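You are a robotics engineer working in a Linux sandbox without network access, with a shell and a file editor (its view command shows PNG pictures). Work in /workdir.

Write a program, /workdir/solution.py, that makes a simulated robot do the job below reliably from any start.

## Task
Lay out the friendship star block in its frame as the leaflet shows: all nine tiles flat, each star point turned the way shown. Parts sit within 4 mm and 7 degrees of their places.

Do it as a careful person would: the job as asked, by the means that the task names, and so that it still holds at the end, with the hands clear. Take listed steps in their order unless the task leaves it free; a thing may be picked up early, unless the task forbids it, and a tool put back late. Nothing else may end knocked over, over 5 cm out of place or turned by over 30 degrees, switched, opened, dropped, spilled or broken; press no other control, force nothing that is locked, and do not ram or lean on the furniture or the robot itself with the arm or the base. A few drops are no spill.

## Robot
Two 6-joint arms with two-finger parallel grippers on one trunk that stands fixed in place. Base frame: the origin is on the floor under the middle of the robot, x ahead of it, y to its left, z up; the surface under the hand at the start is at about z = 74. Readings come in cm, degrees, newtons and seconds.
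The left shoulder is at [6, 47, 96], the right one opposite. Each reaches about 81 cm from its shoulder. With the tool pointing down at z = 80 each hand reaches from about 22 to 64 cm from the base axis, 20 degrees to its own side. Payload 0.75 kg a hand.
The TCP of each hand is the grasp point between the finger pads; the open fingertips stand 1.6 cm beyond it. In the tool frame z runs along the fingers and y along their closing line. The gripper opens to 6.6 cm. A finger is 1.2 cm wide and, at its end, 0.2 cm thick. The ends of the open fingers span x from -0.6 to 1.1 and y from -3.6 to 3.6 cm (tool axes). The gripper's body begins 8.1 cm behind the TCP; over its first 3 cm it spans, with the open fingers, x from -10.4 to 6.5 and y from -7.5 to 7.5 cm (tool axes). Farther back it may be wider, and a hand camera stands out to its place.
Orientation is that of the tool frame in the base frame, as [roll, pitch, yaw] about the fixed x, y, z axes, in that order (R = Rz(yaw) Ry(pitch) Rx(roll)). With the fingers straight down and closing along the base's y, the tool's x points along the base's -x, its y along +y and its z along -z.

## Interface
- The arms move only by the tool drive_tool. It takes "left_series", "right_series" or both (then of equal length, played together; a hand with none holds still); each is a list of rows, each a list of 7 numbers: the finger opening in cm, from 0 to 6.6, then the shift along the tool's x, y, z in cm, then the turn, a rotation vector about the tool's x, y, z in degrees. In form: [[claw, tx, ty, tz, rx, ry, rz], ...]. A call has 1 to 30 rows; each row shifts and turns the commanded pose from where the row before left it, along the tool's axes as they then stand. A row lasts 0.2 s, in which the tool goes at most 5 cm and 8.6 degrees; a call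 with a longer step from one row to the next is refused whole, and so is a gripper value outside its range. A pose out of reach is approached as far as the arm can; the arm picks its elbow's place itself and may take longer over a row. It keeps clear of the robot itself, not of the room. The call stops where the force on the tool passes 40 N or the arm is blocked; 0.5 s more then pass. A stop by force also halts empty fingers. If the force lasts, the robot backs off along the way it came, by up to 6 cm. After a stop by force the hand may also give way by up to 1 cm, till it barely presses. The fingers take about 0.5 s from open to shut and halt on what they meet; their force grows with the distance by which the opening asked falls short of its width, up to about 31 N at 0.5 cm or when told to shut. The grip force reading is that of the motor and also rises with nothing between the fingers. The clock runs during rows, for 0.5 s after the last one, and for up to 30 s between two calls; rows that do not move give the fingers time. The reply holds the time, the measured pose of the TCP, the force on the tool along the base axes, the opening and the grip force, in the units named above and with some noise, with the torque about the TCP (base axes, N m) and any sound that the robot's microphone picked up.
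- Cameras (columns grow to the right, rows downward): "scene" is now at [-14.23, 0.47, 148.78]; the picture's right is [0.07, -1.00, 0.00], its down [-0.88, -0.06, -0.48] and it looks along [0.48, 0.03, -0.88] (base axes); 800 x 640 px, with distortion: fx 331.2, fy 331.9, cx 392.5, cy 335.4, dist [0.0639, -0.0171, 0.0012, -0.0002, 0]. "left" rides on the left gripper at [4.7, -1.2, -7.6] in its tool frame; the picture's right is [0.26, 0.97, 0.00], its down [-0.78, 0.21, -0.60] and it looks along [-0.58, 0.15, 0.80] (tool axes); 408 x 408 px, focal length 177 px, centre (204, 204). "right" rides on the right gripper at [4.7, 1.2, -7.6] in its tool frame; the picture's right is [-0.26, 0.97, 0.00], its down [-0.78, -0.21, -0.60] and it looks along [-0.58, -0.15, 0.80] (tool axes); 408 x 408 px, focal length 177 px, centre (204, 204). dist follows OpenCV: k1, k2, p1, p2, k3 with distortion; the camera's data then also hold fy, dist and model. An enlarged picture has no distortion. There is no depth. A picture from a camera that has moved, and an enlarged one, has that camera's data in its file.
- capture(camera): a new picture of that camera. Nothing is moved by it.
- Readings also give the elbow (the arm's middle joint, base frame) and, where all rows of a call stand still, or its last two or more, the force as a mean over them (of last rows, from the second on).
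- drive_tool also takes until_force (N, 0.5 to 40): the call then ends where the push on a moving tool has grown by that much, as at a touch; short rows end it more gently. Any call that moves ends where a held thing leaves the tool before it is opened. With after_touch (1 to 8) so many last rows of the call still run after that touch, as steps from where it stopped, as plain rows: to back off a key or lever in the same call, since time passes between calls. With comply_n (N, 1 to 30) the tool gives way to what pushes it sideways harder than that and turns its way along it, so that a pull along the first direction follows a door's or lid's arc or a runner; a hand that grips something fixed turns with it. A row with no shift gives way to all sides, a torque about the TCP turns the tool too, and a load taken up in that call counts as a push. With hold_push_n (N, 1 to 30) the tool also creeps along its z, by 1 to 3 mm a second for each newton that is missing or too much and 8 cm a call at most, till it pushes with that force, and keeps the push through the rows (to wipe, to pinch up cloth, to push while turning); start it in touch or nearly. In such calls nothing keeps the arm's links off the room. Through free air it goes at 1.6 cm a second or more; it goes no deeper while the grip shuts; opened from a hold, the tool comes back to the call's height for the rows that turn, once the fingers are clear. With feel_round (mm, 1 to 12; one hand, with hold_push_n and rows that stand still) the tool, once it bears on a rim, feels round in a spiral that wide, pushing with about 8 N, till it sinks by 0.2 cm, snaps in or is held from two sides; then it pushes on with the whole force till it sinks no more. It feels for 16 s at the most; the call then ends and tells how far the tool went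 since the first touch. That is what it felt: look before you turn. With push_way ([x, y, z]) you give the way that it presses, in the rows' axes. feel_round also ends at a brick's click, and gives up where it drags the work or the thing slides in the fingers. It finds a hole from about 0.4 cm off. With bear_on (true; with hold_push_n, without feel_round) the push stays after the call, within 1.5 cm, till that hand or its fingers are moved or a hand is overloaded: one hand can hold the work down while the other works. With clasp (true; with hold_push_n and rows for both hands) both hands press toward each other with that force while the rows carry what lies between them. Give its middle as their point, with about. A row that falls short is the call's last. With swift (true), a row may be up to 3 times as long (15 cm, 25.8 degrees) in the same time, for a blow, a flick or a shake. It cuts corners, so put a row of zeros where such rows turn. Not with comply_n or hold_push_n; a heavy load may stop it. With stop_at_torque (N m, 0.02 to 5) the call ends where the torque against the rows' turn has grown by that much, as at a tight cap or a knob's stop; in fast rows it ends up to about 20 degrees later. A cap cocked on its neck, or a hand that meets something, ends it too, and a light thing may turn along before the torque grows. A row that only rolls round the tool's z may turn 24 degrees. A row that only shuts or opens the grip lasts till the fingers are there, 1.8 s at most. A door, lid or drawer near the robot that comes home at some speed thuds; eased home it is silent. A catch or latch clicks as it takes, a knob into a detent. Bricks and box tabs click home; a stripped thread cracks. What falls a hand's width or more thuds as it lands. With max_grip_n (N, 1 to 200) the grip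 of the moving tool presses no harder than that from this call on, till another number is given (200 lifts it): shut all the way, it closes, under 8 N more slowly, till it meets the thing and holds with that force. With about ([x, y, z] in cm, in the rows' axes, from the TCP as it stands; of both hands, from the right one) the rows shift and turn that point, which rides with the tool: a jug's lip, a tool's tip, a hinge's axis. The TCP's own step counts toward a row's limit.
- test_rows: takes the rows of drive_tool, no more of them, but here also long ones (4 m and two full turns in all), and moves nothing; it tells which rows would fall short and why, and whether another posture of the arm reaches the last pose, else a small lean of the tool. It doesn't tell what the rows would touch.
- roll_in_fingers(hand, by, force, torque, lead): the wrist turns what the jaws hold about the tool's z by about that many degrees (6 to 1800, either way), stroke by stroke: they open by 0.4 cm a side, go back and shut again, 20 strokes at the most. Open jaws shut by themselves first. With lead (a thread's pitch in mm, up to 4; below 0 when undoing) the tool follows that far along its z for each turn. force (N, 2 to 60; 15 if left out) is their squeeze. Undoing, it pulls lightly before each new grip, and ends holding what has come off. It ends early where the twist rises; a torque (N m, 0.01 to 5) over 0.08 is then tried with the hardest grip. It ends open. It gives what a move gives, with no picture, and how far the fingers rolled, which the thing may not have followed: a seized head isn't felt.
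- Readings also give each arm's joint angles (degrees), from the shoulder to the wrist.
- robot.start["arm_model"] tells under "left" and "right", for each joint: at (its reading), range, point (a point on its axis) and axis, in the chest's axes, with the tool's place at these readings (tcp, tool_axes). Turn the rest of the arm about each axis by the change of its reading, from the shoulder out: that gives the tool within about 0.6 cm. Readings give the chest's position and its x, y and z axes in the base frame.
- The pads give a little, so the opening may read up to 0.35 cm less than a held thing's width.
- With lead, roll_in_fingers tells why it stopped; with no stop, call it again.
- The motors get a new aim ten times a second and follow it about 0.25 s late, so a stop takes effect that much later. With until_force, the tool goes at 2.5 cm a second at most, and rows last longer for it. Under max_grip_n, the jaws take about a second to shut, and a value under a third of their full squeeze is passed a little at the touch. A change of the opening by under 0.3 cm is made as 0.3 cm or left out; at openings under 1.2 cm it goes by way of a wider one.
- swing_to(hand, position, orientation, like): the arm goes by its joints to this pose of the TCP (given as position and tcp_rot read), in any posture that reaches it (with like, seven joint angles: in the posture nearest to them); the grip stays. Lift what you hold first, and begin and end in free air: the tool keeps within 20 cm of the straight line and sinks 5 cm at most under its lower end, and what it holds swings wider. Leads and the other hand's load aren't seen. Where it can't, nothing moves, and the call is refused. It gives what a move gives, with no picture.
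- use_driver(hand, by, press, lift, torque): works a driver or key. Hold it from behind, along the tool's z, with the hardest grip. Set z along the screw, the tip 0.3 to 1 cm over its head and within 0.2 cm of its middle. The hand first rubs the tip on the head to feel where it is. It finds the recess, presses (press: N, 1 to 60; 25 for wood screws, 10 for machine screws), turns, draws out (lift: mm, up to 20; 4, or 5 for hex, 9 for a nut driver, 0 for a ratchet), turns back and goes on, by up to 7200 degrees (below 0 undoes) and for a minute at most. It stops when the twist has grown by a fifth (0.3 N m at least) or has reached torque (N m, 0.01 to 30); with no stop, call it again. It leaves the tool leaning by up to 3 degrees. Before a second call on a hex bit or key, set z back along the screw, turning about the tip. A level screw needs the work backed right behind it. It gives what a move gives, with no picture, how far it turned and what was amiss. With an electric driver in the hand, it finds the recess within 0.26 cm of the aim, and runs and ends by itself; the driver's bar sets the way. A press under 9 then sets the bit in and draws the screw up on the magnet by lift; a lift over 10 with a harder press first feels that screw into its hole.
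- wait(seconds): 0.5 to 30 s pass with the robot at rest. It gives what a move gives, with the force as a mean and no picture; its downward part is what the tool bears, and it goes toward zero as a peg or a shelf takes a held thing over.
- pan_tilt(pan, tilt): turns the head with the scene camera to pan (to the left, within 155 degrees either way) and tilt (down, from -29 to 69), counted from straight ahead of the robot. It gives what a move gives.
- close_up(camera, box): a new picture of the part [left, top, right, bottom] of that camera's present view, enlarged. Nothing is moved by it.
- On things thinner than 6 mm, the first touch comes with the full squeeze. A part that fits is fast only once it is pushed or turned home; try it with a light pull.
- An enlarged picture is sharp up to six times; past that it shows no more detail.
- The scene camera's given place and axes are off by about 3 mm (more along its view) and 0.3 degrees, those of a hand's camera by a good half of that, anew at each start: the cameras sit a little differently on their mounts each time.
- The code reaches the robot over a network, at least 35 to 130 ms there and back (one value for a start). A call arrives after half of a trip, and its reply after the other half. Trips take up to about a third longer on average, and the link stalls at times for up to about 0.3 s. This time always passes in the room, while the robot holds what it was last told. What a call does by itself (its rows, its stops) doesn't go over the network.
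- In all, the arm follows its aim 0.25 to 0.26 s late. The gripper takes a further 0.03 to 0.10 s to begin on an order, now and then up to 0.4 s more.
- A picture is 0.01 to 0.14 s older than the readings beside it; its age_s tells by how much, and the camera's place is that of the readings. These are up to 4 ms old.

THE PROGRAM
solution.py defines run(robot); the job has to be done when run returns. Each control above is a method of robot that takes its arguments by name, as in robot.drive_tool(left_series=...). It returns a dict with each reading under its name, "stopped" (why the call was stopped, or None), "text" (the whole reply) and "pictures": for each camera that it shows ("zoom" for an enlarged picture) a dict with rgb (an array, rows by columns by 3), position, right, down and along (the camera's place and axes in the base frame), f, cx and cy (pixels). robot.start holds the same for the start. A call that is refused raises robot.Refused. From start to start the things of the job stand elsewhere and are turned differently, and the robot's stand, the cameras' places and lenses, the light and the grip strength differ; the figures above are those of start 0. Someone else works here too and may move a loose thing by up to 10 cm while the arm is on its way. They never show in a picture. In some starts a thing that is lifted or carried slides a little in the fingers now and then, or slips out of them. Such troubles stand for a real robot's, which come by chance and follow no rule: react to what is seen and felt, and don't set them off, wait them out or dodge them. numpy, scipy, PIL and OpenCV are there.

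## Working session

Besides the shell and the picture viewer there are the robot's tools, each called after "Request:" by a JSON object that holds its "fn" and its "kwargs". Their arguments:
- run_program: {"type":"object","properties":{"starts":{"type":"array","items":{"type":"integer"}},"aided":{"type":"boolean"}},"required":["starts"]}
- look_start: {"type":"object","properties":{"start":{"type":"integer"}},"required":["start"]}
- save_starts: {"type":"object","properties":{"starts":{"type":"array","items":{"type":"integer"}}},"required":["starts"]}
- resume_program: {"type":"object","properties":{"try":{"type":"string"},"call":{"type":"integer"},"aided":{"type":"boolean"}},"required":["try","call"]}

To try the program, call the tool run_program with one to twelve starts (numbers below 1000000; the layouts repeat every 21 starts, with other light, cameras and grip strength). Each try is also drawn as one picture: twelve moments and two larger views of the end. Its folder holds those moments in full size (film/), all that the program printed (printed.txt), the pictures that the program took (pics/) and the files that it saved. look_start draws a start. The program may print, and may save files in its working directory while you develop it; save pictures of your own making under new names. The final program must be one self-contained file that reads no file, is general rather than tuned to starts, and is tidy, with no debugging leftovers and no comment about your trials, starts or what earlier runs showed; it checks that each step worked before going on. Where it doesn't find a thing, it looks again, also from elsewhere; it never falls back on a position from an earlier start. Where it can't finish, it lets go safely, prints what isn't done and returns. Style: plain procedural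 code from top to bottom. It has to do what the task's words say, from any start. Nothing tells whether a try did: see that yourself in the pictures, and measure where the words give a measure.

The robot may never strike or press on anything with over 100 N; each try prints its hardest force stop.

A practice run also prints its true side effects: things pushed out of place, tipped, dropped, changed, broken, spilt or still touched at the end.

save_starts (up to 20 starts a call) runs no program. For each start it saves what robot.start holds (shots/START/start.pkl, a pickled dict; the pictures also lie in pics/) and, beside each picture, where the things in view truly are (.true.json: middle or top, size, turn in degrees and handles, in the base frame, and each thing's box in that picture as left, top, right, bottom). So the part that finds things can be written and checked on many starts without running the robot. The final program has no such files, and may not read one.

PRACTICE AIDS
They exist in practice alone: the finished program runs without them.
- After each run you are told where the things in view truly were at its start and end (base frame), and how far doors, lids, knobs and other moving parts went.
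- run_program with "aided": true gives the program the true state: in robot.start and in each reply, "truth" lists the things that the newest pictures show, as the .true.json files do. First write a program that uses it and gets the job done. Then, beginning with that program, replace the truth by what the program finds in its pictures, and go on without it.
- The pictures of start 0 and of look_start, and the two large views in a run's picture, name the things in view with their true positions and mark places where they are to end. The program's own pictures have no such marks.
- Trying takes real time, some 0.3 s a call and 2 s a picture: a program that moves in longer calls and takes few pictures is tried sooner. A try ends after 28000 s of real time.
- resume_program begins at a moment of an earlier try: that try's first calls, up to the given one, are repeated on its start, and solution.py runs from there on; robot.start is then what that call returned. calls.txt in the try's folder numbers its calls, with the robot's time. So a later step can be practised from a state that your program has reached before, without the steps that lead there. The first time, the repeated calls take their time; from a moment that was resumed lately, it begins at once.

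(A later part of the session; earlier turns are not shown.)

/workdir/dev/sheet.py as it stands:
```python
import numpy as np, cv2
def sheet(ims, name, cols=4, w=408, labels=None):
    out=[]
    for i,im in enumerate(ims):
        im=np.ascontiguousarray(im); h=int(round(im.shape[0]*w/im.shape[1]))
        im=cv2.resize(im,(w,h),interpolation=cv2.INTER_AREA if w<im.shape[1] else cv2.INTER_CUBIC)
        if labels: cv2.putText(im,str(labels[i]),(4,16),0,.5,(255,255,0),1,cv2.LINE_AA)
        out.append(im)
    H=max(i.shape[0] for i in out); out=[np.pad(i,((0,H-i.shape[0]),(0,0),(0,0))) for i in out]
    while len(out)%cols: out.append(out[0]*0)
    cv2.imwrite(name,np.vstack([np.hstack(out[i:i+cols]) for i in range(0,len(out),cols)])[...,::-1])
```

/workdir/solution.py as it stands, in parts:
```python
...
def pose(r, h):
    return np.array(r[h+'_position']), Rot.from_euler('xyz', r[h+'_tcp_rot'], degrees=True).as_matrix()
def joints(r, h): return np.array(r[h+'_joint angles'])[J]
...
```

View /workdir/tmp/a.png

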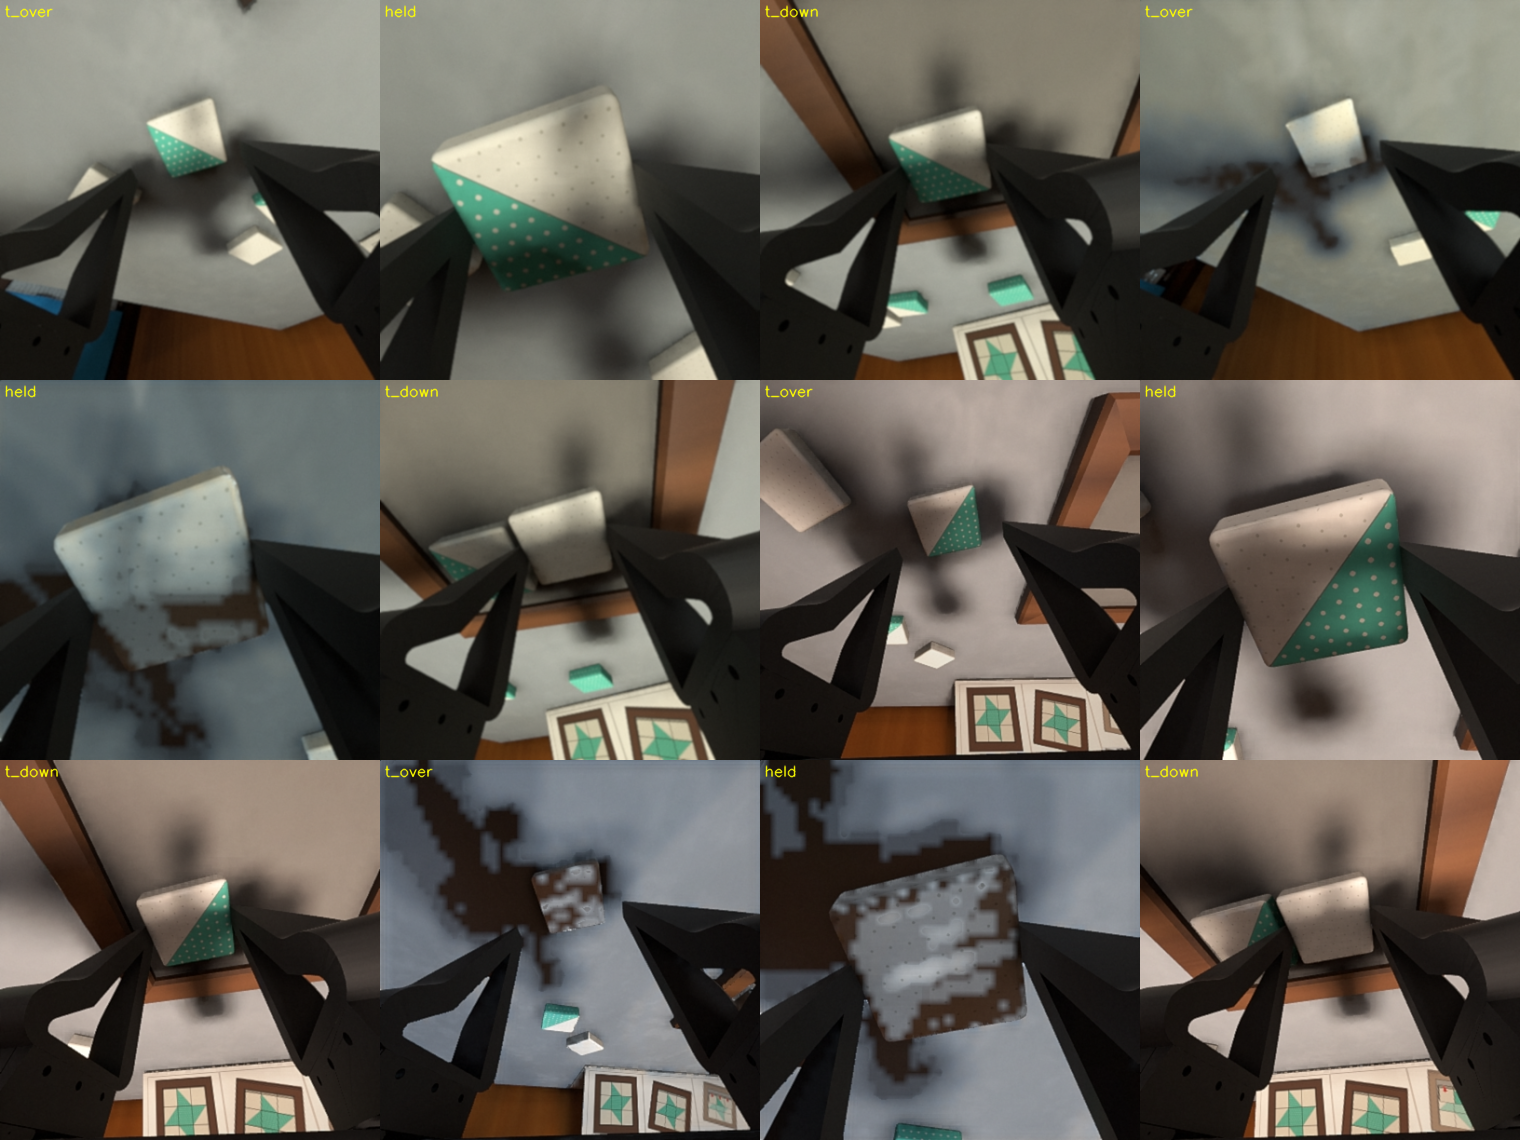

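```bash
cd /workdir && python -c "
import pickle,numpy as np
s=pickle.load(open('shots/0/start.pkl','rb'))
for h in ('left','right'):
    m=s['arm_model'][h]
    for k in m: print(h,k,m[k])
"
cat > dev/p1_arm.py <<'E'
"""Lay out the friendship star block in its frame. Units are cm and degrees, in the robot's base frame."""
import cv2
import numpy as np
from scipy.ndimage import map_coordinates

TABLE = 74.0                    # height of the table top
TILE, THICK = 5.08, 1.6         # side and thickness of a tile
FLOOR = 0.8                     # height of the frame's floor over the table
TIP = 1.6                       # the fingertips stand this far beyond the TCP
OPEN = 6.6
JOINTS = [0, 1, 3, 4, 5, 6]     # the readings that belong to real joints
SAG = np.array([0, -1.25, -.45, 0, 0, -.1])         # a joint's command less its reading, from the arm's weight ...
DRAG = np.array([.35, .75, .45, .2, .2, .4])        # ... and from friction, along its motion
UP = np.array([0, 0, 1.])


class Trouble(Exception):
    """A step did not work: let go, look at the table again and plan anew."""


# ---------------------------------------------------------------- geometry

def turn(vector):
    return cv2.Rodrigues(np.radians(np.array(vector, float)))[0]


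def turn_vector(R):
    return np.degrees(cv2.Rodrigues(R)[0].ravel())


def spin(yaw):
    return turn([0, 0, yaw])


def yaw_of(R):
    return np.degrees(np.arctan2(R[1, 0] - R[0, 1], R[0, 0] + R[1, 1]))


def wrap(angle, period=360):
    return (angle + period / 2) % period - period / 2


def norm(v):
    return np.linalg.norm(v, axis=-1)


def at_height(p, z):
    return np.array([p[0], p[1], z])


# ---------------------------------------------------------------- the arms

def make_arm(start, hand):
    """The arm's model and state: q read joints, cmd commanded joints, bias true less read joints."""
    model = start['arm_model'][hand]
    chest, axes = np.array(start['chest position']), np.array(start['chest axes']).T
    joint_axes = np.array(model['axis'], float)[JOINTS] @ axes.T
    points = np.array(model['point'])[JOINTS] @ axes.T + chest
    arm = dict(hand=hand, side=1 if hand == 'left' else -1, at=np.array(model['at'])[JOINTS], points=points,
               axes=joint_axes / norm(joint_axes)[:, None], shoulder=points[0, :2], tcp=axes @ model['tcp'] + chest,
               tool=turn(turn_vector(axes @ np.array(model['tool_axes']).T @ turn([90, 0, 0]))) @ turn([-90, 0, 0]),
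               bias=np.zeros(6), cov=np.diag([.5, .7, .7, 2, 2, 2]) ** 2, sag=SAG.copy(), opening=OPEN)
    note(arm, start)
    return arm


def forward(arm, q):
    """Position, orientation and Jacobian (per degree) of the TCP."""
    R, t, axes, points = np.eye(3), np.zeros(3), [], []
    for axis, point, angle in zip(arm['axes'], arm['points'], q - arm['at']):
        axes.append(R @ axis)
        points.append(R @ point + t)
        R = R @ turn(axis * angle)
        t = points[-1] - R @ point
    p = R @ arm['tcp'] + t
    return p, R @ arm['tool'], np.vstack([np.radians(np.cross(axes, p - points)).T, np.transpose(axes)])


def inverse(arm, p, R, q):
    for _ in range(40):
        p0, R0, J = forward(arm, q)
        error = np.r_[p - p0, turn_vector(R @ R0.T)]
        step = np.linalg.solve(J.T @ J + 1e-4 * np.eye(6), J.T @ error)
        q = q + step / max(1, abs(step).max() / 15)
        if abs(step).max() < 1e-3:
            break
    return q


def note(arm, reply):
    """Take over the readings; the position is read more finely than the joints, so it refines them."""
    q = np.array(reply[arm['hand'] + '_joint angles'])[JOINTS]
    p, _, J = forward(arm, q)
    J = J[:3]
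    arm['q'] = q + np.linalg.solve(J.T @ J + .03 * np.eye(6), J.T @ (reply[arm['hand'] + '_position'] - p))
    arm['width'] = reply[arm['hand'] + '_grip_width']


def tool(arm):
    """Where the fingertips' middle truly is, and the tool's orientation."""
    p, R, _ = forward(arm, arm['q'] + arm['bias'])
    return p + TIP * R[:, 2], R


def bearing(arm, p):
    return np.degrees(np.arctan2(p[1] - arm['shoulder'][1], p[0] - arm['shoulder'][0]))


def reach(arm, p):
    return norm(np.asarray(p)[..., :2] - arm['shoulder'])


def down(yaw):
    """The tool pointing down; at yaw 0 it closes along y and its camera looks ahead."""
    return spin(yaw) @ np.diag([-1., 1, -1])


def joints_for(arm, tip, R):
    """Joint readings, elbow up and wrist unflipped, at which the fingertips are truly at this pose."""
    heading = bearing(arm, tip)
    roll = wrap(heading - yaw_of(R @ down(0)))
    seed = np.array([-arm['side'] * heading, 40, 50, 0, 70, -arm['side'] * roll])
    return inverse(arm, tip - TIP * R[:, 2], R, seed) - arm['bias']


def drive(robot, arm, commands, opening):
    """Send joint commands as rows. After a stop the command is unknown, so it is set anew above the place."""
    rows, last = [], arm['cmd']
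    p, R, _ = forward(arm, last)
    for command in commands:
        p1, R1, _ = forward(arm, command)
        parts = int(max(norm(p1 - p) / 4.5, norm(turn_vector(R.T @ R1)) / 8)) + 1
        for k in range(1, parts + 1):
            p1, R1, _ = forward(arm, last + (command - last) * k / parts)
            rows.append([float(v) for v in (opening, *R.T @ (p1 - p), *turn_vector(R.T @ R1))])
            p, R = p1, R1
        last = command
    arm['cmd'], arm['opening'] = last, opening
    for k in range(0, len(rows), 30):
        reply = robot.drive_tool(**{arm['hand'] + '_series': rows[k:k + 30]})
        note(arm, reply)
        if reply['stopped']:
            tip, R = tool(arm)
            swing(robot, arm, at_height(tip, max(tip[2] + 3, TABLE + 7)), R)
            raise Trouble('a move was stopped: %s' % reply['stopped'])


def swing(robot, arm, tip, R):
    """Go through free air by the joints; this also makes the commanded pose known."""
    q = joints_for(arm, tip, R)
    p, R, _ = forward(arm, q)
    angles = np.degrees([np.arctan2(R[2, 1], R[2, 2]), -np.arcsin(R[2, 0]), np.arctan2(R[1, 0], R[0, 0])])
    note(arm, robot.swing_to(hand=arm['hand'], position=p.tolist(), orientation=angles.tolist(),
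                             like=np.insert(q, 2, 0).tolist()))
    arm['cmd'] = q


def move(robot, arm, poses, step=4, opening=None):
    """Take the fingertips along straight lines through the poses, leading each joint by its sag and friction."""
    q, commands = arm['q'], []
    lead = np.clip((arm['cmd'] - q - arm['sag']) / DRAG, -1, 1)
    tip0 = tool(arm)[0]
    for tip, R in poses:
        q0, q1 = q, joints_for(arm, tip, R)
        parts = int(max(norm(tip - tip0) / step, abs(q1[5] - q0[5] - q1[0] + q0[0]) / 7)) + 1
        for k in np.arange(1, parts + 1) / parts:
            guess = q0 + (q1 - q0) * k + arm['bias']
            Rk = forward(arm, guess)[1]
            qk = inverse(arm, tip0 + (tip - tip0) * k - TIP * Rk[:, 2], Rk, guess) - arm['bias']
            lead = np.clip(lead + (qk - q) / .15, -1, 1)
            commands.append(qk + arm['sag'] + DRAG * lead)
            q = qk
        tip0 = tip
    q0 = arm['q']
    drive(robot, arm, commands, arm['opening'] if opening is None else opening)
    LOG.append(('move', arm['hand'], q0, q, lead, arm['cmd'], arm['q'], step))  # DEV


def grip(robot, arm, opening):
    drive(robot, arm, [arm['cmd']] * 3, opening)


def park(robot, arm):
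    """Put the hand beside the table, out of the scene camera's and the other arm's way."""
    tip, R = tool(arm)
    home = np.array([30, 55 * arm['side'], TABLE + 24])
    if norm(tip - home) > 5:
        inward = arm['shoulder'] + (tip[:2] - arm['shoulder']) * min(1, 52 / reach(arm, tip))
        move(robot, arm, [(at_height(inward, max(tip[2], TABLE + 12)), R), (home, down(0))], opening=OPEN)
E
cat > dev/x_head.py <<'E'
import pickle
LOG = []
np.set_printoptions(precision=2, suppress=True, linewidth=170)
E
cat > dev/x1.py <<'E'
def lean_pose(arm, tip, yaw, lean):
    b = bearing(arm, tip)
    return tip, turn(spin(b) @ [0, -lean, 0]) @ down(yaw)
def auto_lean(arm, tip, yaw):
    for lean in range(0, 50, 3):
        q = joints_for(arm, *lean_pose(arm, tip, yaw, lean))
        if q[1] < 66 and norm(forward(arm, q + arm['bias'])[0] - tip) < 1.7: break
    return lean
def run(robot):
    arms = [make_arm(robot.start, h) for h in ('left', 'right')]
    LOG.append(('start', robot.start))
    for a in arms: swing(robot, a, np.array([30, 55 * a['side'], TABLE + 24]), down(0))
    robot.pan_tilt(pan=0, tilt=48)
    r = robot.capture(camera='scene'); LOG.append(('scene', r)); sc = r['pictures']['scene']
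    def px(p):
        d = np.array(p) - sc['position']; return np.array([sc['cx'] + sc['f'] * (d @ sc['right']) / (d @ sc['along']), sc['cy'] + sc['f'] * (d @ sc['down']) / (d @ sc['along'])])
    def zoom(tag, pts):
        u = np.array([px(p) for p in pts]); m = (u.max(0) + u.min(0)) / 2; w = max((u.max(0) - u.min(0)) * [1, 1.25]) / 2
        LOG.append((tag, robot.close_up(camera='scene', box=[int(m[0] - w), int(m[1] - w * .8), int(m[0] + w), int(m[1] + w * .8)])))
    zoom('table', [[22, 50, 74], [22, -60, 74], [80, 50, 74], [80, -60, 74]])
    zoom('leaflet', [[72, 30, 74], [72, -40, 74], [90, 30, 102], [90, -40, 102]])
    T = r['truth']
    tiles = [t for t in T if 'tile' in t['name']]
    t = max(tiles, key=lambda t: min(reach(a, t['centre']) for a in arms))
    a = min(arms, key=lambda a: reach(a, t['centre'])); c = np.array(t['centre']); b = bearing(a, c); u = spin(b)[:, 0]
    p0 = at_height(c - 1.0 * u, TABLE + THICK); L = auto_lean(a, p0, b)
    print('tile', c, reach(a, c), 'lean', L)
    try:
        move(robot, a, [lean_pose(a, at_height(p0 - 12 * u, TABLE + 12), b, 0)], opening=2)
        LOG.append(('hand', a['hand'], a['q'], robot.capture(camera=a['hand'])))
        move(robot, a, [lean_pose(a, p0 + 4 * UP, b, L)])
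        move(robot, a, [lean_pose(a, p0 - 1.2 * UP, b, L)], 1); print(tool(a)[0] - p0, a['q'])
        LOG.append(('hand', a['hand'], a['q'], robot.capture(camera=a['hand'])))
        move(robot, a, [lean_pose(a, p0 - 1.2 * UP - 10 * u, b, L)], 1); print(tool(a)[0] - p0 + 10 * u)
        r = robot.capture(camera=a['hand']); LOG.append(('hand', a['hand'], a['q'], r))
        print('want', c - 10 * u, [(x['centre'], x['yaw'], t['yaw']) for x in r['truth'] if 'tile' in x['name'] and norm(np.array(x['centre']) - c + 5 * u) < 6.5])
        move(robot, a, [lean_pose(a, p0 + 5 * UP - 10 * u, b, L)])
        park(robot, a)
    except Trouble as e: print(e)
    pickle.dump(LOG, open('log.pkl', 'wb'))
E
cat dev/p1_arm.py dev/x_head.py dev/x1.py > solution.py
python -c "
import pickle,numpy as np
from solution import *
s=pickle.load(open('shots/0/start.pkl','rb'))
for h in ('left','right'):
    a=make_arm(s,h); print(a['q'],tool(a),a['shoulder']); print(joints_for(a,*tool(a)))
    for p,y in (([30,55*a['side'],98],0),([45,20*a['side'],75],100),([45,20*a['side'],75],-100)):
        print(joints_for(a,np.array(p,float),down(y)))
    for rr in (57,60,65,68,70,72):
        p=np.r_[a['shoulder']+[rr,0],75.6]; L=auto_lean(a,p,0); print(rr,L,joints_for(a,*lean_pose(a,p,0,L)))
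"
```

```text
left at [53.28, 23.35, 0.01, 67.2, 0.01, 90.8, 52.98]
left range [[-175.0, 175.0], [-104.0, 70.0], [0.0, 0.0], [2.0, 178.0], [-175.0, 175.0], [-105.0, 126.0], [-175.0, 175.0]]
left point [[6.0, 47.0, -4.8], [6.0, 47.0, 0.0], [6.0, 47.0, 0.0], [16.38, 33.09, 25.18], [28.34, 17.06, 24.99], [34.32, 9.04, 24.89], [34.17, 9.24, 14.42]]
left axis [[0.0, 0.0, -1.0], [0.8015, 0.598, 0.0], [0.0, 0.0, 0.0], [0.8015, 0.598, 0.0], [-0.5979, 0.8015, 0.0097], [0.8015, 0.598, -0.0001], [0.0142, -0.0188, 0.9997]]
left slides [False, False, False, False, False, False, False]
left tcp [34.04, 9.42, 4.92]
left tool_axes [[-0.9999, 0.0042, 0.0135], [0.0045, 0.9998, 0.0188], [-0.0134, 0.0188, -0.9997]]
right at [40.86, 8.84, 0.0, 85.66, 0.0, 86.65, 40.69]
right range [[-175.0, 175.0], [-104.0, 70.0], [0.0, 0.0], [2.0, 178.0], [-175.0, 175.0], [-105.0, 126.0], [-175.0, 175.0]]
right point [[6.0, -47.0, -4.81], [6.0, -47.0, 0.0], [6.0, -47.0, 0.0], [13.94, -40.13, 28.73], [29.02, -27.09, 27.16], [36.56, -20.56, 26.37], [36.4, -20.7, 15.9]]
right axis [[0.0, 0.0, 1.0], [-0.6543, 0.7563, 0.0], [0.0, 0.0, 0.0], [-0.6543, 0.7563, 0.0], [0.7539, 0.6523, -0.0785], [-0.6543, 0.7563, -0.0001], [-0.0151, -0.0131, -0.9998]]
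right slides [False, False, False, False, False, False, False]
right tcp [36.26, -20.83, 6.4]
right tool_axes [[-0.9999, -0.0021, 0.0143], [-0.0023, 0.9999, -0.0131], [-0.0143, -0.0131, -0.9998]]
[53.29 23.37 67.2  -0.01 90.82 53.  ] (array([34.02,  9.43, 99.3 ]), array([[-1.  ,  0.  , -0.01],
       [ 0.  ,  1.  ,  0.02],
       [ 0.01,  0.02, -1.  ]])) [ 6.02 46.99]
[53.29 23.37 67.2  -0.01 90.82 53.  ]
[-18.48 -18.63 121.61  -0.01  77.06 -18.51]
[ 34.67  39.99  88.24   0.04  51.73 134.62]
[ 34.69  40.01  88.21  -0.05  51.8  -65.3 ]
57 0 [-0.02 58.03 50.71  0.   71.3  -0.04]
60 3 [-0.02 64.21 38.37  0.   74.47 -0.04]
65 18 [-0.02 63.16 42.49  0.   56.39 -0.04]
68 27 [-0.02 64.03 43.31  0.   45.71 -0.04]
70 33 [-0.02 65.4  42.77  0.   38.87 -0.04]
72 42 [-0.02 65.62 46.51  0.   25.91 -0.04]
[40.88  8.83 85.67 -0.01 86.56 40.7 ] (array([ 36.25, -20.85, 100.79]), array([[-1.  , -0.  , -0.01],
       [-0.  ,  1.  , -0.01],
       [ 0.01, -0.01, -1.  ]])) [  5.98 -47.01]
[40.88  8.83 85.67 -0.01 86.56 40.7 ]
[-18.36 -18.57 121.57  -0.01  77.05 -18.42]
[ 34.73  40.06  88.09  -0.05  51.87 -65.3 ]
[ 34.7   40.05  88.11   0.04  51.8  134.61]
57 0 [ 0.02 58.02 50.72  0.   71.3  -0.04]
60 3 [ 0.02 64.19 38.38  0.   74.47 -0.04]
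65 18 [ 0.02 63.15 42.51  0.   56.4  -0.04]
68 27 [ 0.02 64.02 43.32 -0.   45.71 -0.04]
70 33 [ 0.02 65.39 42.79 -0.   38.88 -0.04]
72 42 [ 0.02 65.61 46.53 -0.01 25.92 -0.03]
```

Request:
{"fn": "run_program", "kwargs": {"starts": [0,1,2,3,4,5,6,7,8,9], "aided": true}}

```text
start 0: the program ran to its end; ended at 19 s after 15 calls; force stops 0; side effects: none; picture: runs/009_start0/film.png
truly, at the start (base frame, cm): block frame middle [56.2, -2.5, 74.8], turned -88.0 degrees; corner tile middle [58.8, 20.0, 74.8], turned 31.0 degrees; star point tile middle [32.1, -33.2, 74.8], turned -131.0 degrees; corner tile middle [54.4, -22.3, 74.8], turned 53.0 degrees; star point tile middle [33.3, 0.5, 74.8], turned -167.0 degrees; centre tile middle [67.3, 28.6, 74.8], turned -65.0 degrees; star point tile middle [46.4, -31.8, 74.8], turned 19.0 degrees; corner tile middle [38.0, -14.7, 74.8], turned -99.0 degrees; star point tile middle [47.0, 24.7, 74.8], turned -121.0 degrees; corner tile middle [35.2, 32.2, 74.8], turned 87.0 degrees
truly, at the end (base frame, cm): block frame middle [56.2, -2.5, 74.8], turned -88.0 degrees; corner tile middle [58.8, 20.0, 74.8], turned 31.0 degrees; star point tile middle [32.1, -33.2, 74.8], turned -131.0 degrees; corner tile middle [54.4, -22.3, 74.8], turned 53.0 degrees; star point tile middle [33.3, 0.5, 74.8], turned -167.0 degrees; centre tile middle [67.8, 28.5, 74.8], turned -64.0 degrees; star point tile middle [46.4, -31.8, 74.8], turned 19.0 degrees; corner tile middle [38.0, -14.7, 74.8], turned -99.0 degrees; star point tile middle [47.0, 24.7, 74.8], turned -121.0 degrees; corner tile middle [35.2, 32.2, 74.8], turned 87.0 degrees
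tile [67.3 28.6 74.8] 63.98038220579805 lean 12
[0.41 0.02 0.21] [16.63 63.38 40.62 -0.19 63.23  0.2 ]
[ 0.12  0.04 -1.24]
want [57.72 31.47 74.8 ] [([67.8, 28.5, 74.8], -64.0, -65.0)]

start 1: the program ran to its end; ended at 20 s after 15 calls; force stops 0; side effects: none; picture: runs/009_start1/film.png
truly, at the start (base frame, cm): block frame middle [45.8, -5.2, 74.8], turned 78.0 degrees; corner tile middle [65.2, 10.9, 74.8], turned -113.0 degrees; star point tile middle [46.1, -28.6, 74.8], turned 47.0 degrees; corner tile middle [41.3, -37.5, 74.8], turned 74.0 degrees; star point tile middle [70.5, 23.9, 74.8], turned -18.0 degrees; centre tile middle [62.6, -14.3, 74.8], turned 88.0 degrees; star point tile middle [58.0, -29.3, 74.8], turned -106.0 degrees; corner tile middle [60.3, -37.0, 74.8], turned -99.0 degrees; star point tile middle [61.3, 23.1, 74.8], turned 89.0 degrees; corner tile middle [39.3, 28.0, 74.8], turned 97.0 degrees
truly, at the end (base frame, cm): block frame middle [45.8, -5.2, 74.8], turned 78.0 degrees; corner tile middle [66.1, 10.4, 74.8], turned -113.0 degrees; star point tile middle [46.1, -28.6, 74.8], turned 47.0 degrees; corner tile middle [41.3, -37.5, 74.8], turned 74.0 degrees; star point tile middle [70.5, 23.9, 74.8], turned -18.0 degrees; centre tile middle [62.6, -14.3, 74.8], turned 88.0 degrees; star point tile middle [58.0, -29.3, 74.8], turned -106.0 degrees; corner tile middle [60.3, -37.0, 74.8], turned -99.0 degrees; star point tile middle [61.3, 23.1, 74.8], turned 89.0 degrees; corner tile middle [39.3, 28.0, 74.8], turned 97.0 degrees
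tile [65.2 10.9 74.8] 69.3317781626867 lean 27
[ 0.45 -0.25  0.33] [31.26 65.16 40.89  0.39 45.51 -0.4 ]
[ 0.11  0.06 -1.18]
want [56.66 16.11 74.8 ] [([66.1, 10.4, 74.8], -113.0, -113.0)]

start 2: the program ran to its end; ended at 19 s after 15 calls; force stops 0; side effects: none; picture: runs/009_start2/film.png
truly, at the start (base frame, cm): block frame middle [46.9, -9.8, 74.8], turned 95.0 degrees; corner tile middle [53.9, 31.2, 74.8], turned 13.0 degrees; star point tile middle [64.1, -11.1, 74.8], turned 154.0 degrees; corner tile middle [60.7, -30.6, 74.8], turned -145.0 degrees; star point tile middle [64.0, 16.4, 74.8], turned 47.0 degrees; centre tile middle [54.8, 7.7, 74.8], turned -82.0 degrees; star point tile middle [48.1, -29.1, 74.8], turned 93.0 degrees; corner tile middle [44.8, -41.6, 74.8], turned 26.0 degrees; star point tile middle [34.9, 18.3, 74.8], turned 14.0 degrees; corner tile middle [44.0, 32.3, 74.8], turned -70.0 degrees
truly, at the end (base frame, cm): block frame middle [43.7, -10.6, 74.8], turned 86.0 degrees; corner tile middle [53.9, 31.2, 74.8], turned 13.0 degrees; star point tile middle [63.6, -11.3, 74.8], turned 150.0 degrees; corner tile middle [60.7, -30.6, 74.8], turned -145.0 degrees; star point tile middle [64.0, 16.4, 74.8], turned 47.0 degrees; centre tile middle [54.8, 7.7, 74.8], turned -82.0 degrees; star point tile middle [48.1, -29.1, 74.8], turned 93.0 degrees; corner tile middle [44.8, -41.6, 74.8], turned 26.0 degrees; star point tile middle [34.9, 18.3, 74.8], turned 14.0 degrees; corner tile middle [44.0, 32.3, 74.8], turned -70.0 degrees
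tile [ 64.1 -11.1  74.8] 68.33608519076871 lean 24
[0.46 0.21 0.4 ] [31.66 64.73 40.59  0.11 49.37 -0.5 ]
[ 0.71  0.18 -0.23]
want [ 55.59 -16.36  74.8 ] [([63.6, -11.3, 74.8], 150.0, 154.0)]

start 3: the program ran to its end; ended at 19 s after 15 calls; force stops 0; side effects: none; picture: runs/009_start3/film.png
truly, at the start (base frame, cm): block frame middle [47.8, -4.5, 74.8], turned -89.0 degrees; corner tile middle [49.0, 14.6, 74.8], turned 80.0 degrees; star point tile middle [37.3, -25.0, 74.8], turned -168.0 degrees; corner tile middle [34.3, -36.0, 74.8], turned -66.0 degrees; star point tile middle [55.5, 23.1, 74.8], turned -4.0 degrees; centre tile middle [28.7, 25.3, 74.8], turned 99.0 degrees; star point tile middle [52.9, -34.0, 74.8], turned -1.0 degrees; corner tile middle [60.7, -28.0, 74.8], turned 48.0 degrees; star point tile middle [39.4, 21.6, 74.8], turned 0.0 degrees; corner tile middle [65.1, 27.9, 74.8], turned -19.0 degrees
truly, at the end (base frame, cm): block frame middle [47.8, -4.5, 74.8], turned -89.0 degrees; corner tile middle [49.0, 14.6, 74.8], turned 80.0 degrees; star point tile middle [37.3, -25.0, 74.8], turned -168.0 degrees; corner tile middle [34.3, -36.0, 74.8], turned -66.0 degrees; star point tile middle [55.5, 23.1, 74.8], turned -4.0 degrees; centre tile middle [28.7, 25.3, 74.8], turned 99.0 degrees; star point tile middle [52.9, -34.0, 74.8], turned -1.0 degrees; corner tile middle [60.7, -28.0, 74.8], turned 48.0 degrees; star point tile middle [39.4, 21.6, 74.8], turned 0.0 degrees; corner tile middle [65.2, 27.9, 74.8], turned -19.0 degrees
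tile [65.1 27.9 74.8] 62.08159948970387 lean 6
[ 0.01 -0.09  0.12] [17.94 64.42 37.95  0.11 71.84 -0.5 ]
[ 0.04  0.13 -1.2 ]
want [55.58 30.98 74.8 ] [([65.2, 27.9, 74.8], -19.0, -19.0)]

start 4: the program ran to its end; ended at 19 s after 15 calls; force stops 0; side effects: none; picture: runs/009_start4/film.png
truly, at the start (base frame, cm): block frame middle [55.8, -2.2, 74.8], turned 177.0 degrees; corner tile middle [48.6, 14.9, 74.8], turned 169.0 degrees; star point tile middle [37.8, -24.5, 74.8], turned -165.0 degrees; corner tile middle [54.5, -22.0, 74.8], turned -176.0 degrees; star point tile middle [57.9, 27.4, 74.8], turned 99.0 degrees; centre tile middle [60.9, 15.6, 74.8], turned 97.0 degrees; star point tile middle [60.3, -43.3, 74.8], turned 123.0 degrees; corner tile middle [55.4, -31.5, 74.8], turned -121.0 degrees; star point tile middle [36.9, 27.3, 74.8], turned -167.0 degrees; corner tile middle [44.9, 26.1, 74.8], turned 5.0 degrees
truly, at the end (base frame, cm): block frame middle [55.8, -2.2, 74.8], turned 177.0 degrees; corner tile middle [48.6, 14.9, 74.8], turned 169.0 degrees; star point tile middle [37.8, -24.5, 74.8], turned -165.0 degrees; corner tile middle [54.5, -22.0, 74.8], turned -176.0 degrees; star point tile middle [57.9, 27.4, 74.8], turned 99.0 degrees; centre tile middle [61.0, 15.7, 74.8], turned 96.0 degrees; star point tile middle [60.3, -43.3, 74.8], turned 123.0 degrees; corner tile middle [55.4, -31.5, 74.8], turned -121.0 degrees; star point tile middle [36.9, 27.3, 74.8], turned -167.0 degrees; corner tile middle [44.9, 26.1, 74.8], turned 5.0 degrees
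tile [60.9 15.6 74.8] 63.2228403917445 lean 9
[ 0.12  0.08 -0.11] [29.59 64.38 38.72  0.1  67.73  0.2 ]
[-0.16 -0.17 -1.29]
want [52.22 20.56 74.8 ] [([61.0, 15.7, 74.8], 96.0, 97.0)]

start 5: the program ran to its end; ended at 18 s after 15 calls; force stops 0; side effects: none; picture: runs/009_start5/film.png
truly, at the start (base frame, cm): block frame middle [56.0, 1.1, 74.8], turned -97.0 degrees; corner tile middle [57.0, 33.3, 74.8], turned 173.0 degrees; star point tile middle [55.2, -17.0, 74.8], turned 159.0 degrees; corner tile middle [58.8, -28.2, 74.8], turned 157.0 degrees; star point tile middle [53.4, 24.1, 74.8], turned 128.0 degrees; centre tile middle [39.4, 25.7, 74.8], turned -113.0 degrees; star point tile middle [44.6, -25.4, 74.8], turned 96.0 degrees; corner tile middle [68.1, -22.3, 74.8], turned 1.0 degrees; star point tile middle [68.7, 30.6, 74.8], turned -20.0 degrees; corner tile middle [35.8, 37.6, 74.8], turned 144.0 degrees
truly, at the end (base frame, cm): block frame middle [56.0, 1.1, 74.8], turned -97.0 degrees; corner tile middle [57.0, 33.3, 74.8], turned 173.0 degrees; star point tile middle [55.2, -17.0, 74.8], turned 159.0 degrees; corner tile middle [53.7, -36.3, 74.8], turned 156.0 degrees; star point tile middle [53.4, 24.1, 74.8], turned 128.0 degrees; centre tile middle [39.4, 25.7, 74.8], turned -113.0 degrees; star point tile middle [44.6, -25.4, 74.8], turned 96.0 degrees; corner tile middle [67.6, -22.4, 74.8], turned 6.0 degrees; star point tile middle [68.7, 30.6, 74.8], turned -20.0 degrees; corner tile middle [35.8, 37.6, 74.8], turned 144.0 degrees
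tile [ 68.1 -22.3  74.8] 66.85393052917681 lean 21
[0.35 0.04 0.33] [21.61 62.84 43.48  0.1  51.97 -0.4 ]
[ 0.05 -0.02 -1.18]
want [ 58.81 -26.    74.8 ] [([67.6, -22.4, 74.8], 6.0, 1.0)]

start 6: the program ran to its end; ended at 19 s after 15 calls; force stops 0; side effects: none; picture: runs/009_start6/film.png
truly, at the start (base frame, cm): block frame middle [59.3, -6.3, 74.8], turned 89.0 degrees; corner tile middle [67.1, 26.8, 74.8], turned 132.0 degrees; star point tile middle [36.6, 1.9, 74.8], turned -29.0 degrees; corner tile middle [39.2, -12.9, 74.8], turned 117.0 degrees; star point tile middle [58.6, 12.7, 74.8], turned 15.0 degrees; centre tile middle [39.5, 13.1, 74.8], turned 116.0 degrees; star point tile middle [41.7, -23.7, 74.8], turned 13.0 degrees; corner tile middle [50.5, -41.4, 74.8], turned -141.0 degrees; star point tile middle [39.5, 22.4, 74.8], turned -77.0 degrees; corner tile middle [53.7, 23.6, 74.8], turned -22.0 degrees
truly, at the end (base frame, cm): block frame middle [59.3, -6.3, 74.8], turned 89.0 degrees; corner tile middle [66.6, 27.0, 74.8], turned 133.0 degrees; star point tile middle [36.6, 1.9, 74.8], turned -29.0 degrees; corner tile middle [39.2, -12.9, 74.8], turned 117.0 degrees; star point tile middle [58.6, 12.7, 74.8], turned 15.0 degrees; centre tile middle [39.5, 13.1, 74.8], turned 116.0 degrees; star point tile middle [41.7, -23.7, 74.8], turned 13.0 degrees; corner tile middle [50.5, -41.4, 74.8], turned -141.0 degrees; star point tile middle [39.5, 22.4, 74.8], turned -77.0 degrees; corner tile middle [53.7, 23.6, 74.8], turned -22.0 degrees
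tile [67.1 26.8 74.8] 64.33394157985347 lean 12
[ 0.34 -0.09  0.23] [18.23 64.64 38.02  0.11 64.65 -0.3 ]
[ 0.03  0.12 -1.18]
want [57.61 29.94 74.8 ] [([66.6, 27.0, 74.8], 133.0, 132.0)]

start 7: the program ran to its end; ended at 20 s after 15 calls; force stops 0; side effects: none; picture: runs/009_start7/film.png
truly, at the start (base frame, cm): block frame middle [35.7, -7.1, 74.8], turned 89.0 degrees; corner tile middle [30.7, 22.3, 74.8], turned -119.0 degrees; star point tile middle [63.1, 6.5, 74.8], turned 130.0 degrees; corner tile middle [72.2, -34.4, 74.8], turned 95.0 degrees; star point tile middle [52.7, -17.8, 74.8], turned 43.0 degrees; centre tile middle [61.9, -11.0, 74.8], turned 121.0 degrees; star point tile middle [31.2, -25.8, 74.8], turned -103.0 degrees; corner tile middle [53.5, -27.3, 74.8], turned -142.0 degrees; star point tile middle [45.3, 24.6, 74.8], turned -147.0 degrees; corner tile middle [54.5, 10.3, 74.8], turned -110.0 degrees
truly, at the end (base frame, cm): block frame middle [35.7, -7.1, 74.8], turned 89.0 degrees; corner tile middle [30.7, 22.3, 74.8], turned -119.0 degrees; star point tile middle [63.8, 5.9, 74.8], turned 130.0 degrees; corner tile middle [72.2, -34.4, 74.8], turned 95.0 degrees; star point tile middle [52.7, -17.8, 74.8], turned 43.0 degrees; centre tile middle [61.9, -11.0, 74.8], turned 121.0 degrees; star point tile middle [31.2, -25.8, 74.8], turned -103.0 degrees; corner tile middle [53.5, -27.3, 74.8], turned -142.0 degrees; star point tile middle [45.3, 24.6, 74.8], turned -147.0 degrees; corner tile middle [49.6, 13.2, 74.8], turned -104.0 degrees
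tile [63.1  6.5 74.8] 69.98562371801798 lean 30
[ 0.65 -0.26  0.86] [35.19 64.34 42.81  0.1  41.03 -0.  ]
[ 0.46 -0.51 -0.23]
want [54.95 12.29 74.8 ] [([63.8, 5.9, 74.8], 130.0, 130.0)]

start 8: the program ran to its end; ended at 18 s after 15 calls; force stops 0; side effects: none; picture: runs/009_start8/film.png
truly, at the start (base frame, cm): block frame middle [40.9, -6.8, 74.8], turned -12.0 degrees; corner tile middle [62.7, 24.7, 74.8], turned 117.0 degrees; star point tile middle [66.3, -39.5, 74.8], turned -89.0 degrees; corner tile middle [55.5, -34.4, 74.8], turned 167.0 degrees; star point tile middle [27.1, 9.8, 74.8], turned 89.0 degrees; centre tile middle [42.2, 12.4, 74.8], turned -91.0 degrees; star point tile middle [27.0, -29.7, 74.8], turned 103.0 degrees; corner tile middle [58.5, -23.0, 74.8], turned 80.0 degrees; star point tile middle [49.1, 23.0, 74.8], turned 12.0 degrees; corner tile middle [59.9, 9.6, 74.8], turned -26.0 degrees; star block leaflet middle [80.7, -9.4, 87.3], turned -88.0 degrees
truly, at the end (base frame, cm): block frame middle [40.9, -6.8, 74.8], turned -12.0 degrees; corner tile middle [62.7, 24.7, 74.8], turned 117.0 degrees; star point tile middle [66.3, -39.5, 74.8], turned -89.0 degrees; corner tile middle [55.5, -34.4, 74.8], turned 167.0 degrees; star point tile middle [27.1, 9.8, 74.8], turned 89.0 degrees; centre tile middle [42.2, 12.4, 74.8], turned -91.0 degrees; star point tile middle [27.0, -29.7, 74.8], turned 103.0 degrees; corner tile middle [58.5, -23.0, 74.8], turned 80.0 degrees; star point tile middle [49.1, 23.0, 74.8], turned 12.0 degrees; corner tile middle [60.4, 9.3, 74.8], turned -26.0 degrees
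tile [59.9  9.6 74.8] 65.59856702093423 lean 15
[ 0.24 -0.2   0.41] [34.79 65.23 37.05 -0.1  61.99  0.1 ]
[ 0.15 -0.   -1.08]
want [51.68 15.3  74.8 ] [([60.4, 9.3, 74.8], -26.0, -26.0)]

start 9: the program ran to its end; ended at 20 s after 15 calls; force stops 0; side effects: none; picture: runs/009_start9/film.png
truly, at the start (base frame, cm): block frame middle [43.3, -1.6, 74.8], turned -178.0 degrees; corner tile middle [53.1, 25.2, 74.8], turned 78.0 degrees; star point tile middle [33.1, -20.8, 74.8], turned -157.0 degrees; corner tile middle [67.1, -29.1, 74.8], turned 180.0 degrees; star point tile middle [70.5, 23.0, 74.8], turned -56.0 degrees; centre tile middle [60.1, 10.3, 74.8], turned -109.0 degrees; star point tile middle [44.2, -34.3, 74.8], turned 91.0 degrees; corner tile middle [58.2, -18.7, 74.8], turned -152.0 degrees; star point tile middle [36.6, 19.1, 74.8], turned -109.0 degrees; corner tile middle [61.7, -1.0, 74.8], turned -139.0 degrees
truly, at the end (base frame, cm): block frame middle [40.9, -2.6, 74.8], turned 174.0 degrees; corner tile middle [53.1, 25.2, 74.8], turned 78.0 degrees; star point tile middle [33.1, -20.8, 74.8], turned -157.0 degrees; corner tile middle [67.1, -29.1, 74.8], turned 180.0 degrees; star point tile middle [70.5, 23.0, 74.8], turned -56.0 degrees; centre tile middle [60.1, 10.3, 74.8], turned -109.0 degrees; star point tile middle [44.2, -34.3, 74.8], turned 91.0 degrees; corner tile middle [58.2, -18.7, 74.8], turned -152.0 degrees; star point tile middle [36.6, 19.1, 74.8], turned -109.0 degrees; corner tile middle [62.6, -0.1, 74.8], turned -139.0 degrees
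tile [61.7 -1.  74.8] 72.2615086141993 lean 39
[0.76 0.44 0.71] [39.43 65.74 44.27  0.2  29.06 -0.1 ]
[ 0.73  0.11 -0.18]
want [53.99 -7.37 74.8 ] [([62.6, -0.1, 74.8], -139.0, -139.0)]
```

```bash
cd /workdir && python -c "
import pickle,sys
sys.path.insert(0,'dev')
from sheet import *
ims=[];lab=[]
for s in (0,3,4,6):
    L=pickle.load(open(f'runs/009_start{s}/log.pkl','rb'))
    E=[e for e in L if e[0]=='hand']
    for e in E:
        ims.append(list(e[3]['pictures'].values())[0]['rgb']);lab.append(s)
sheet(ims,'tmp/a.png',6,260,lab)
ims=[];lab=[]
for s in range(10):
    L=pickle.load(open(f'runs/009_start{s}/log.pkl','rb'))
    ims+= [e[1]['pictures']['zoom']['rgb'][150:490] for e in L if e[0]=='table'];lab.append(s)
sheet(ims,'tmp/b.png',2,700,lab)
"
```

```text
(no output)
```

View /workdir/tmp/a.png

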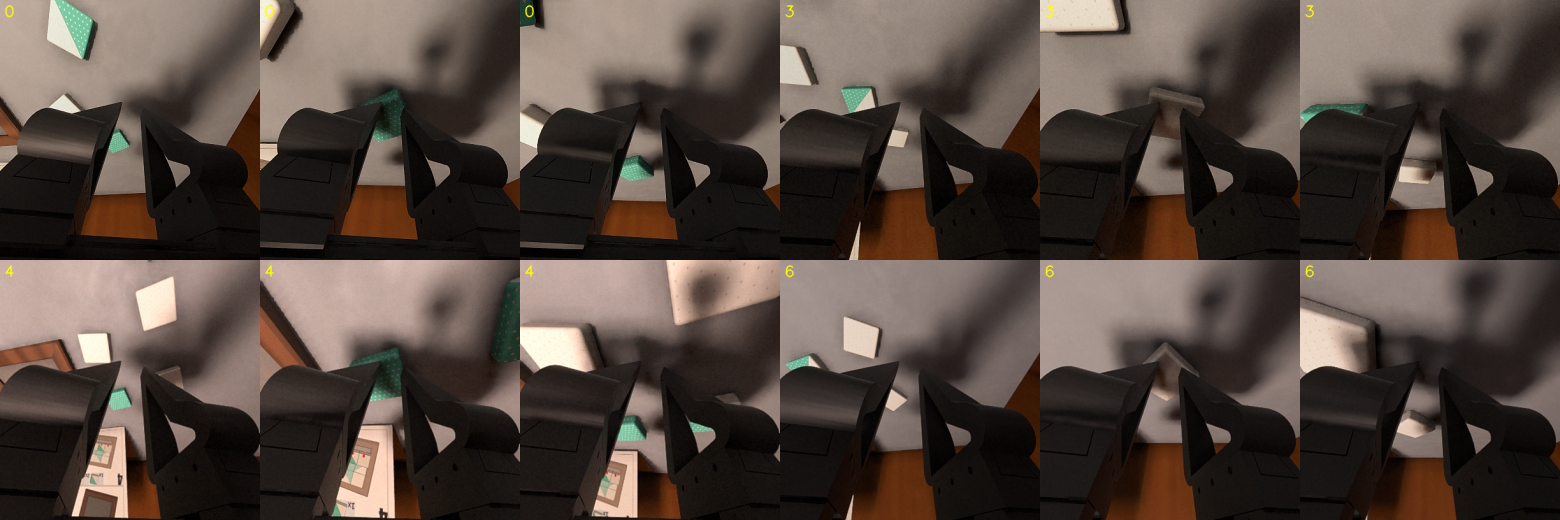

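View /workdir/tmp/b.png

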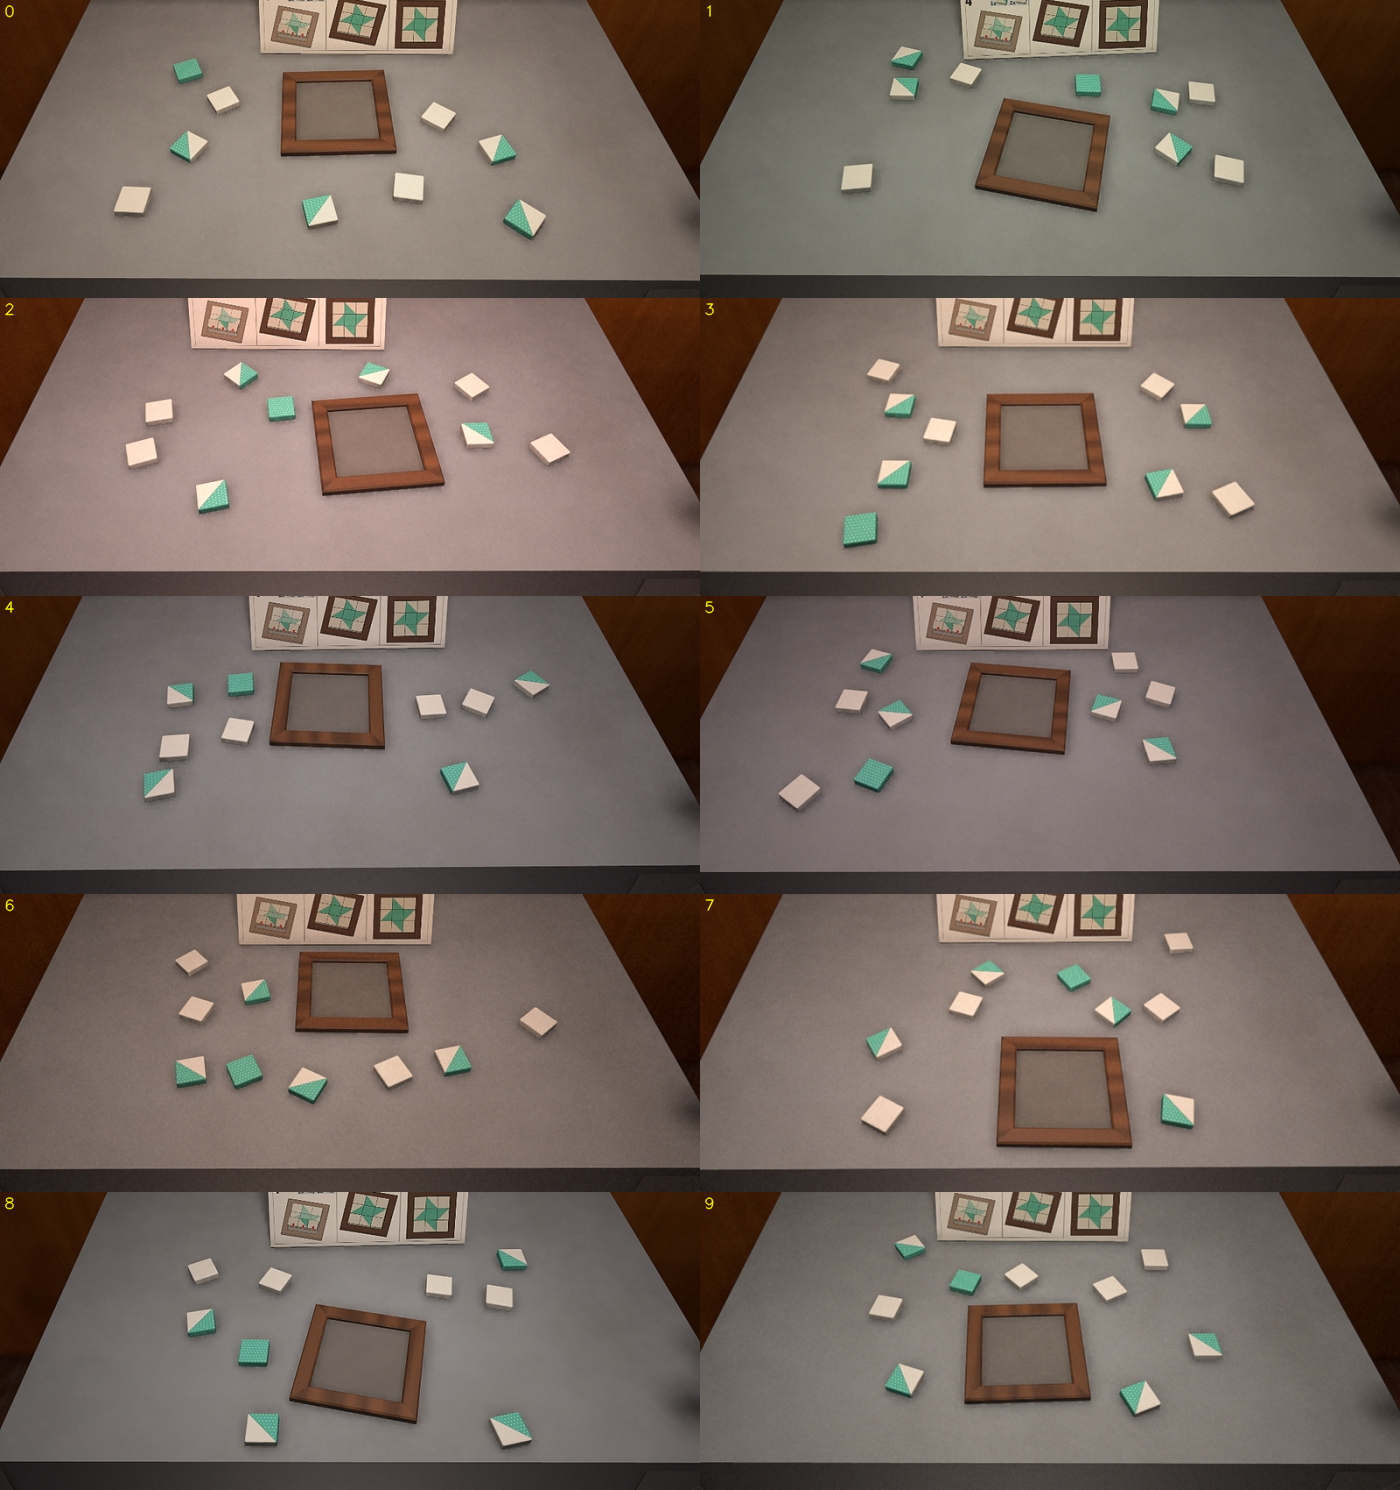

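```bash
cd /workdir && cat > dev/t3.py <<'E'
import pickle,json,sys,numpy as np
sys.path.insert(0,'.')
from solution import *
def need(a,c,yaw,m,e,phi):
    b=bearing(a,c); al=wrap(yaw-b,90); y=b+np.sign(al)*max(abs(al)-m,0); u=spin(y)[:,0]
    best=None
    for L in range(0,49,4):
        R=turn(-np.sign(al)*-phi*u*(abs(al)>m))@spin(y)@turn([0,-L,0])@down(0)
        R2=turn(np.sign(al)*-phi*u*(abs(al)>m))@spin(y)@turn([0,-L,0])@down(0)
        for R in (R,R2):
            tip=at_height(c-e*spin(b+al)[:,0],TABLE+.35+np.sin(np.radians(L)))
            q=joints_for(a,tip,R)
            if norm(forward(a,q)[0]+TIP*R[:,2]-tip)<.05 and (best is None or q[1]<best[0]): best=(round(q[1],1),L,round(q[4]))
    return best
for s in range(20):
    st=pickle.load(open(f'shots/{s}/start.pkl','rb'))
    T=json.load(open(f'shots/{s}/pics/000_scene.true.json'))['things']
    A=[make_arm(st,h) for h in('left','right')]
    for t in T:
        if 'tile' not in t['name']: continue
        c=np.array(t['centre'])
        if min(reach(a,c) for a in A)<67: continue
        a=min(A,key=lambda a:reach(a,c))
        print(s,a['hand'],c[:2],'r %.1f al %.0f'%(reach(a,c),wrap(t['yaw']-bearing(a,c),90)),[need(a,c,t['yaw'],*k) for k in((0,0,0),(0,1,0),(8,1,0),(12,1.3,0),(12,1.3,6))])
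E
python dev/t3.py | sed 's/np.float64//g'
```

```text
1 left [65.2 10.9] r 69.3 al 8 [((58.8), 48, 12), ((57.0), 48, 10), ((56.6), 48, 5), ((56.1), 48, 5), ((56.1), 48, 5)]
1 left [70.5 23.9] r 68.5 al 2 [((56.9), 48, 6), ((55.2), 48, 4), ((55.2), 48, 3), ((54.7), 48, 3), ((54.7), 48, 3)]
2 right [ 64.1 -11.1] r 68.3 al 32 [((62.8), 48, 35), ((61.1), 48, 35), ((58.5), 48, 26), ((57.0), 48, 22), ((56.0), 48, 16)]
7 left [63.1  6.5] r 70.0 al -15 [((61.0), 48, 18), ((59.1), 48, 17), ((58.1), 48, 10), ((57.4), 48, 7), ((57.3), 48, 6)]
7 right [ 72.2 -34.4] r 67.4 al -6 [((55.2), 48, 7), ((53.6), 48, 6), ((53.4), 48, 1), ((53.0), 48, 1), ((53.0), 48, 1)]
9 left [70.5 23. ] r 68.8 al -36 [((65.4), 48, 40), ((63.7), 48, 39), ((60.5), 48, 30), ((58.8), 48, 26), ((57.5), 48, 20)]
9 right [61.7 -1. ] r 72.3 al 1 [((64.6), 48, 15), ((62.3), 48, 12), ((62.3), 48, 12), ((61.6), 48, 11), ((61.6), 48, 11)]
15 left [67.5 12.3] r 70.6 al 42 [((77.9), 48, 54), ((74.4), 48, 52), ((68.1), 48, 41), ((65.5), 48, 36), ((63.3), 48, 29)]
16 left [71.1 24.6] r 68.8 al 38 [((66.8), 48, 43), ((65.0), 48, 42), ((61.4), 48, 33), ((59.6), 48, 28), ((58.1), 48, 22)]
17 left [67.3 10.5] r 71.3 al 45 [None, None, ((72.2), 48, 46), ((68.8), 48, 40), ((66.0), 48, 33)]
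19 left [66.8 15.9] r 68.3 al -12 [((57.3), 48, 13), ((55.6), 48, 13), ((54.9), 48, 5), ((54.3), 48, 2), ((54.3), 48, 2)]
19 left [64.2  7.3] r 70.4 al 3 [((60.6), 48, 10), ((58.6), 48, 8), ((58.6), 48, 7), ((58.0), 48, 7), ((58.0), 48, 7)]
```

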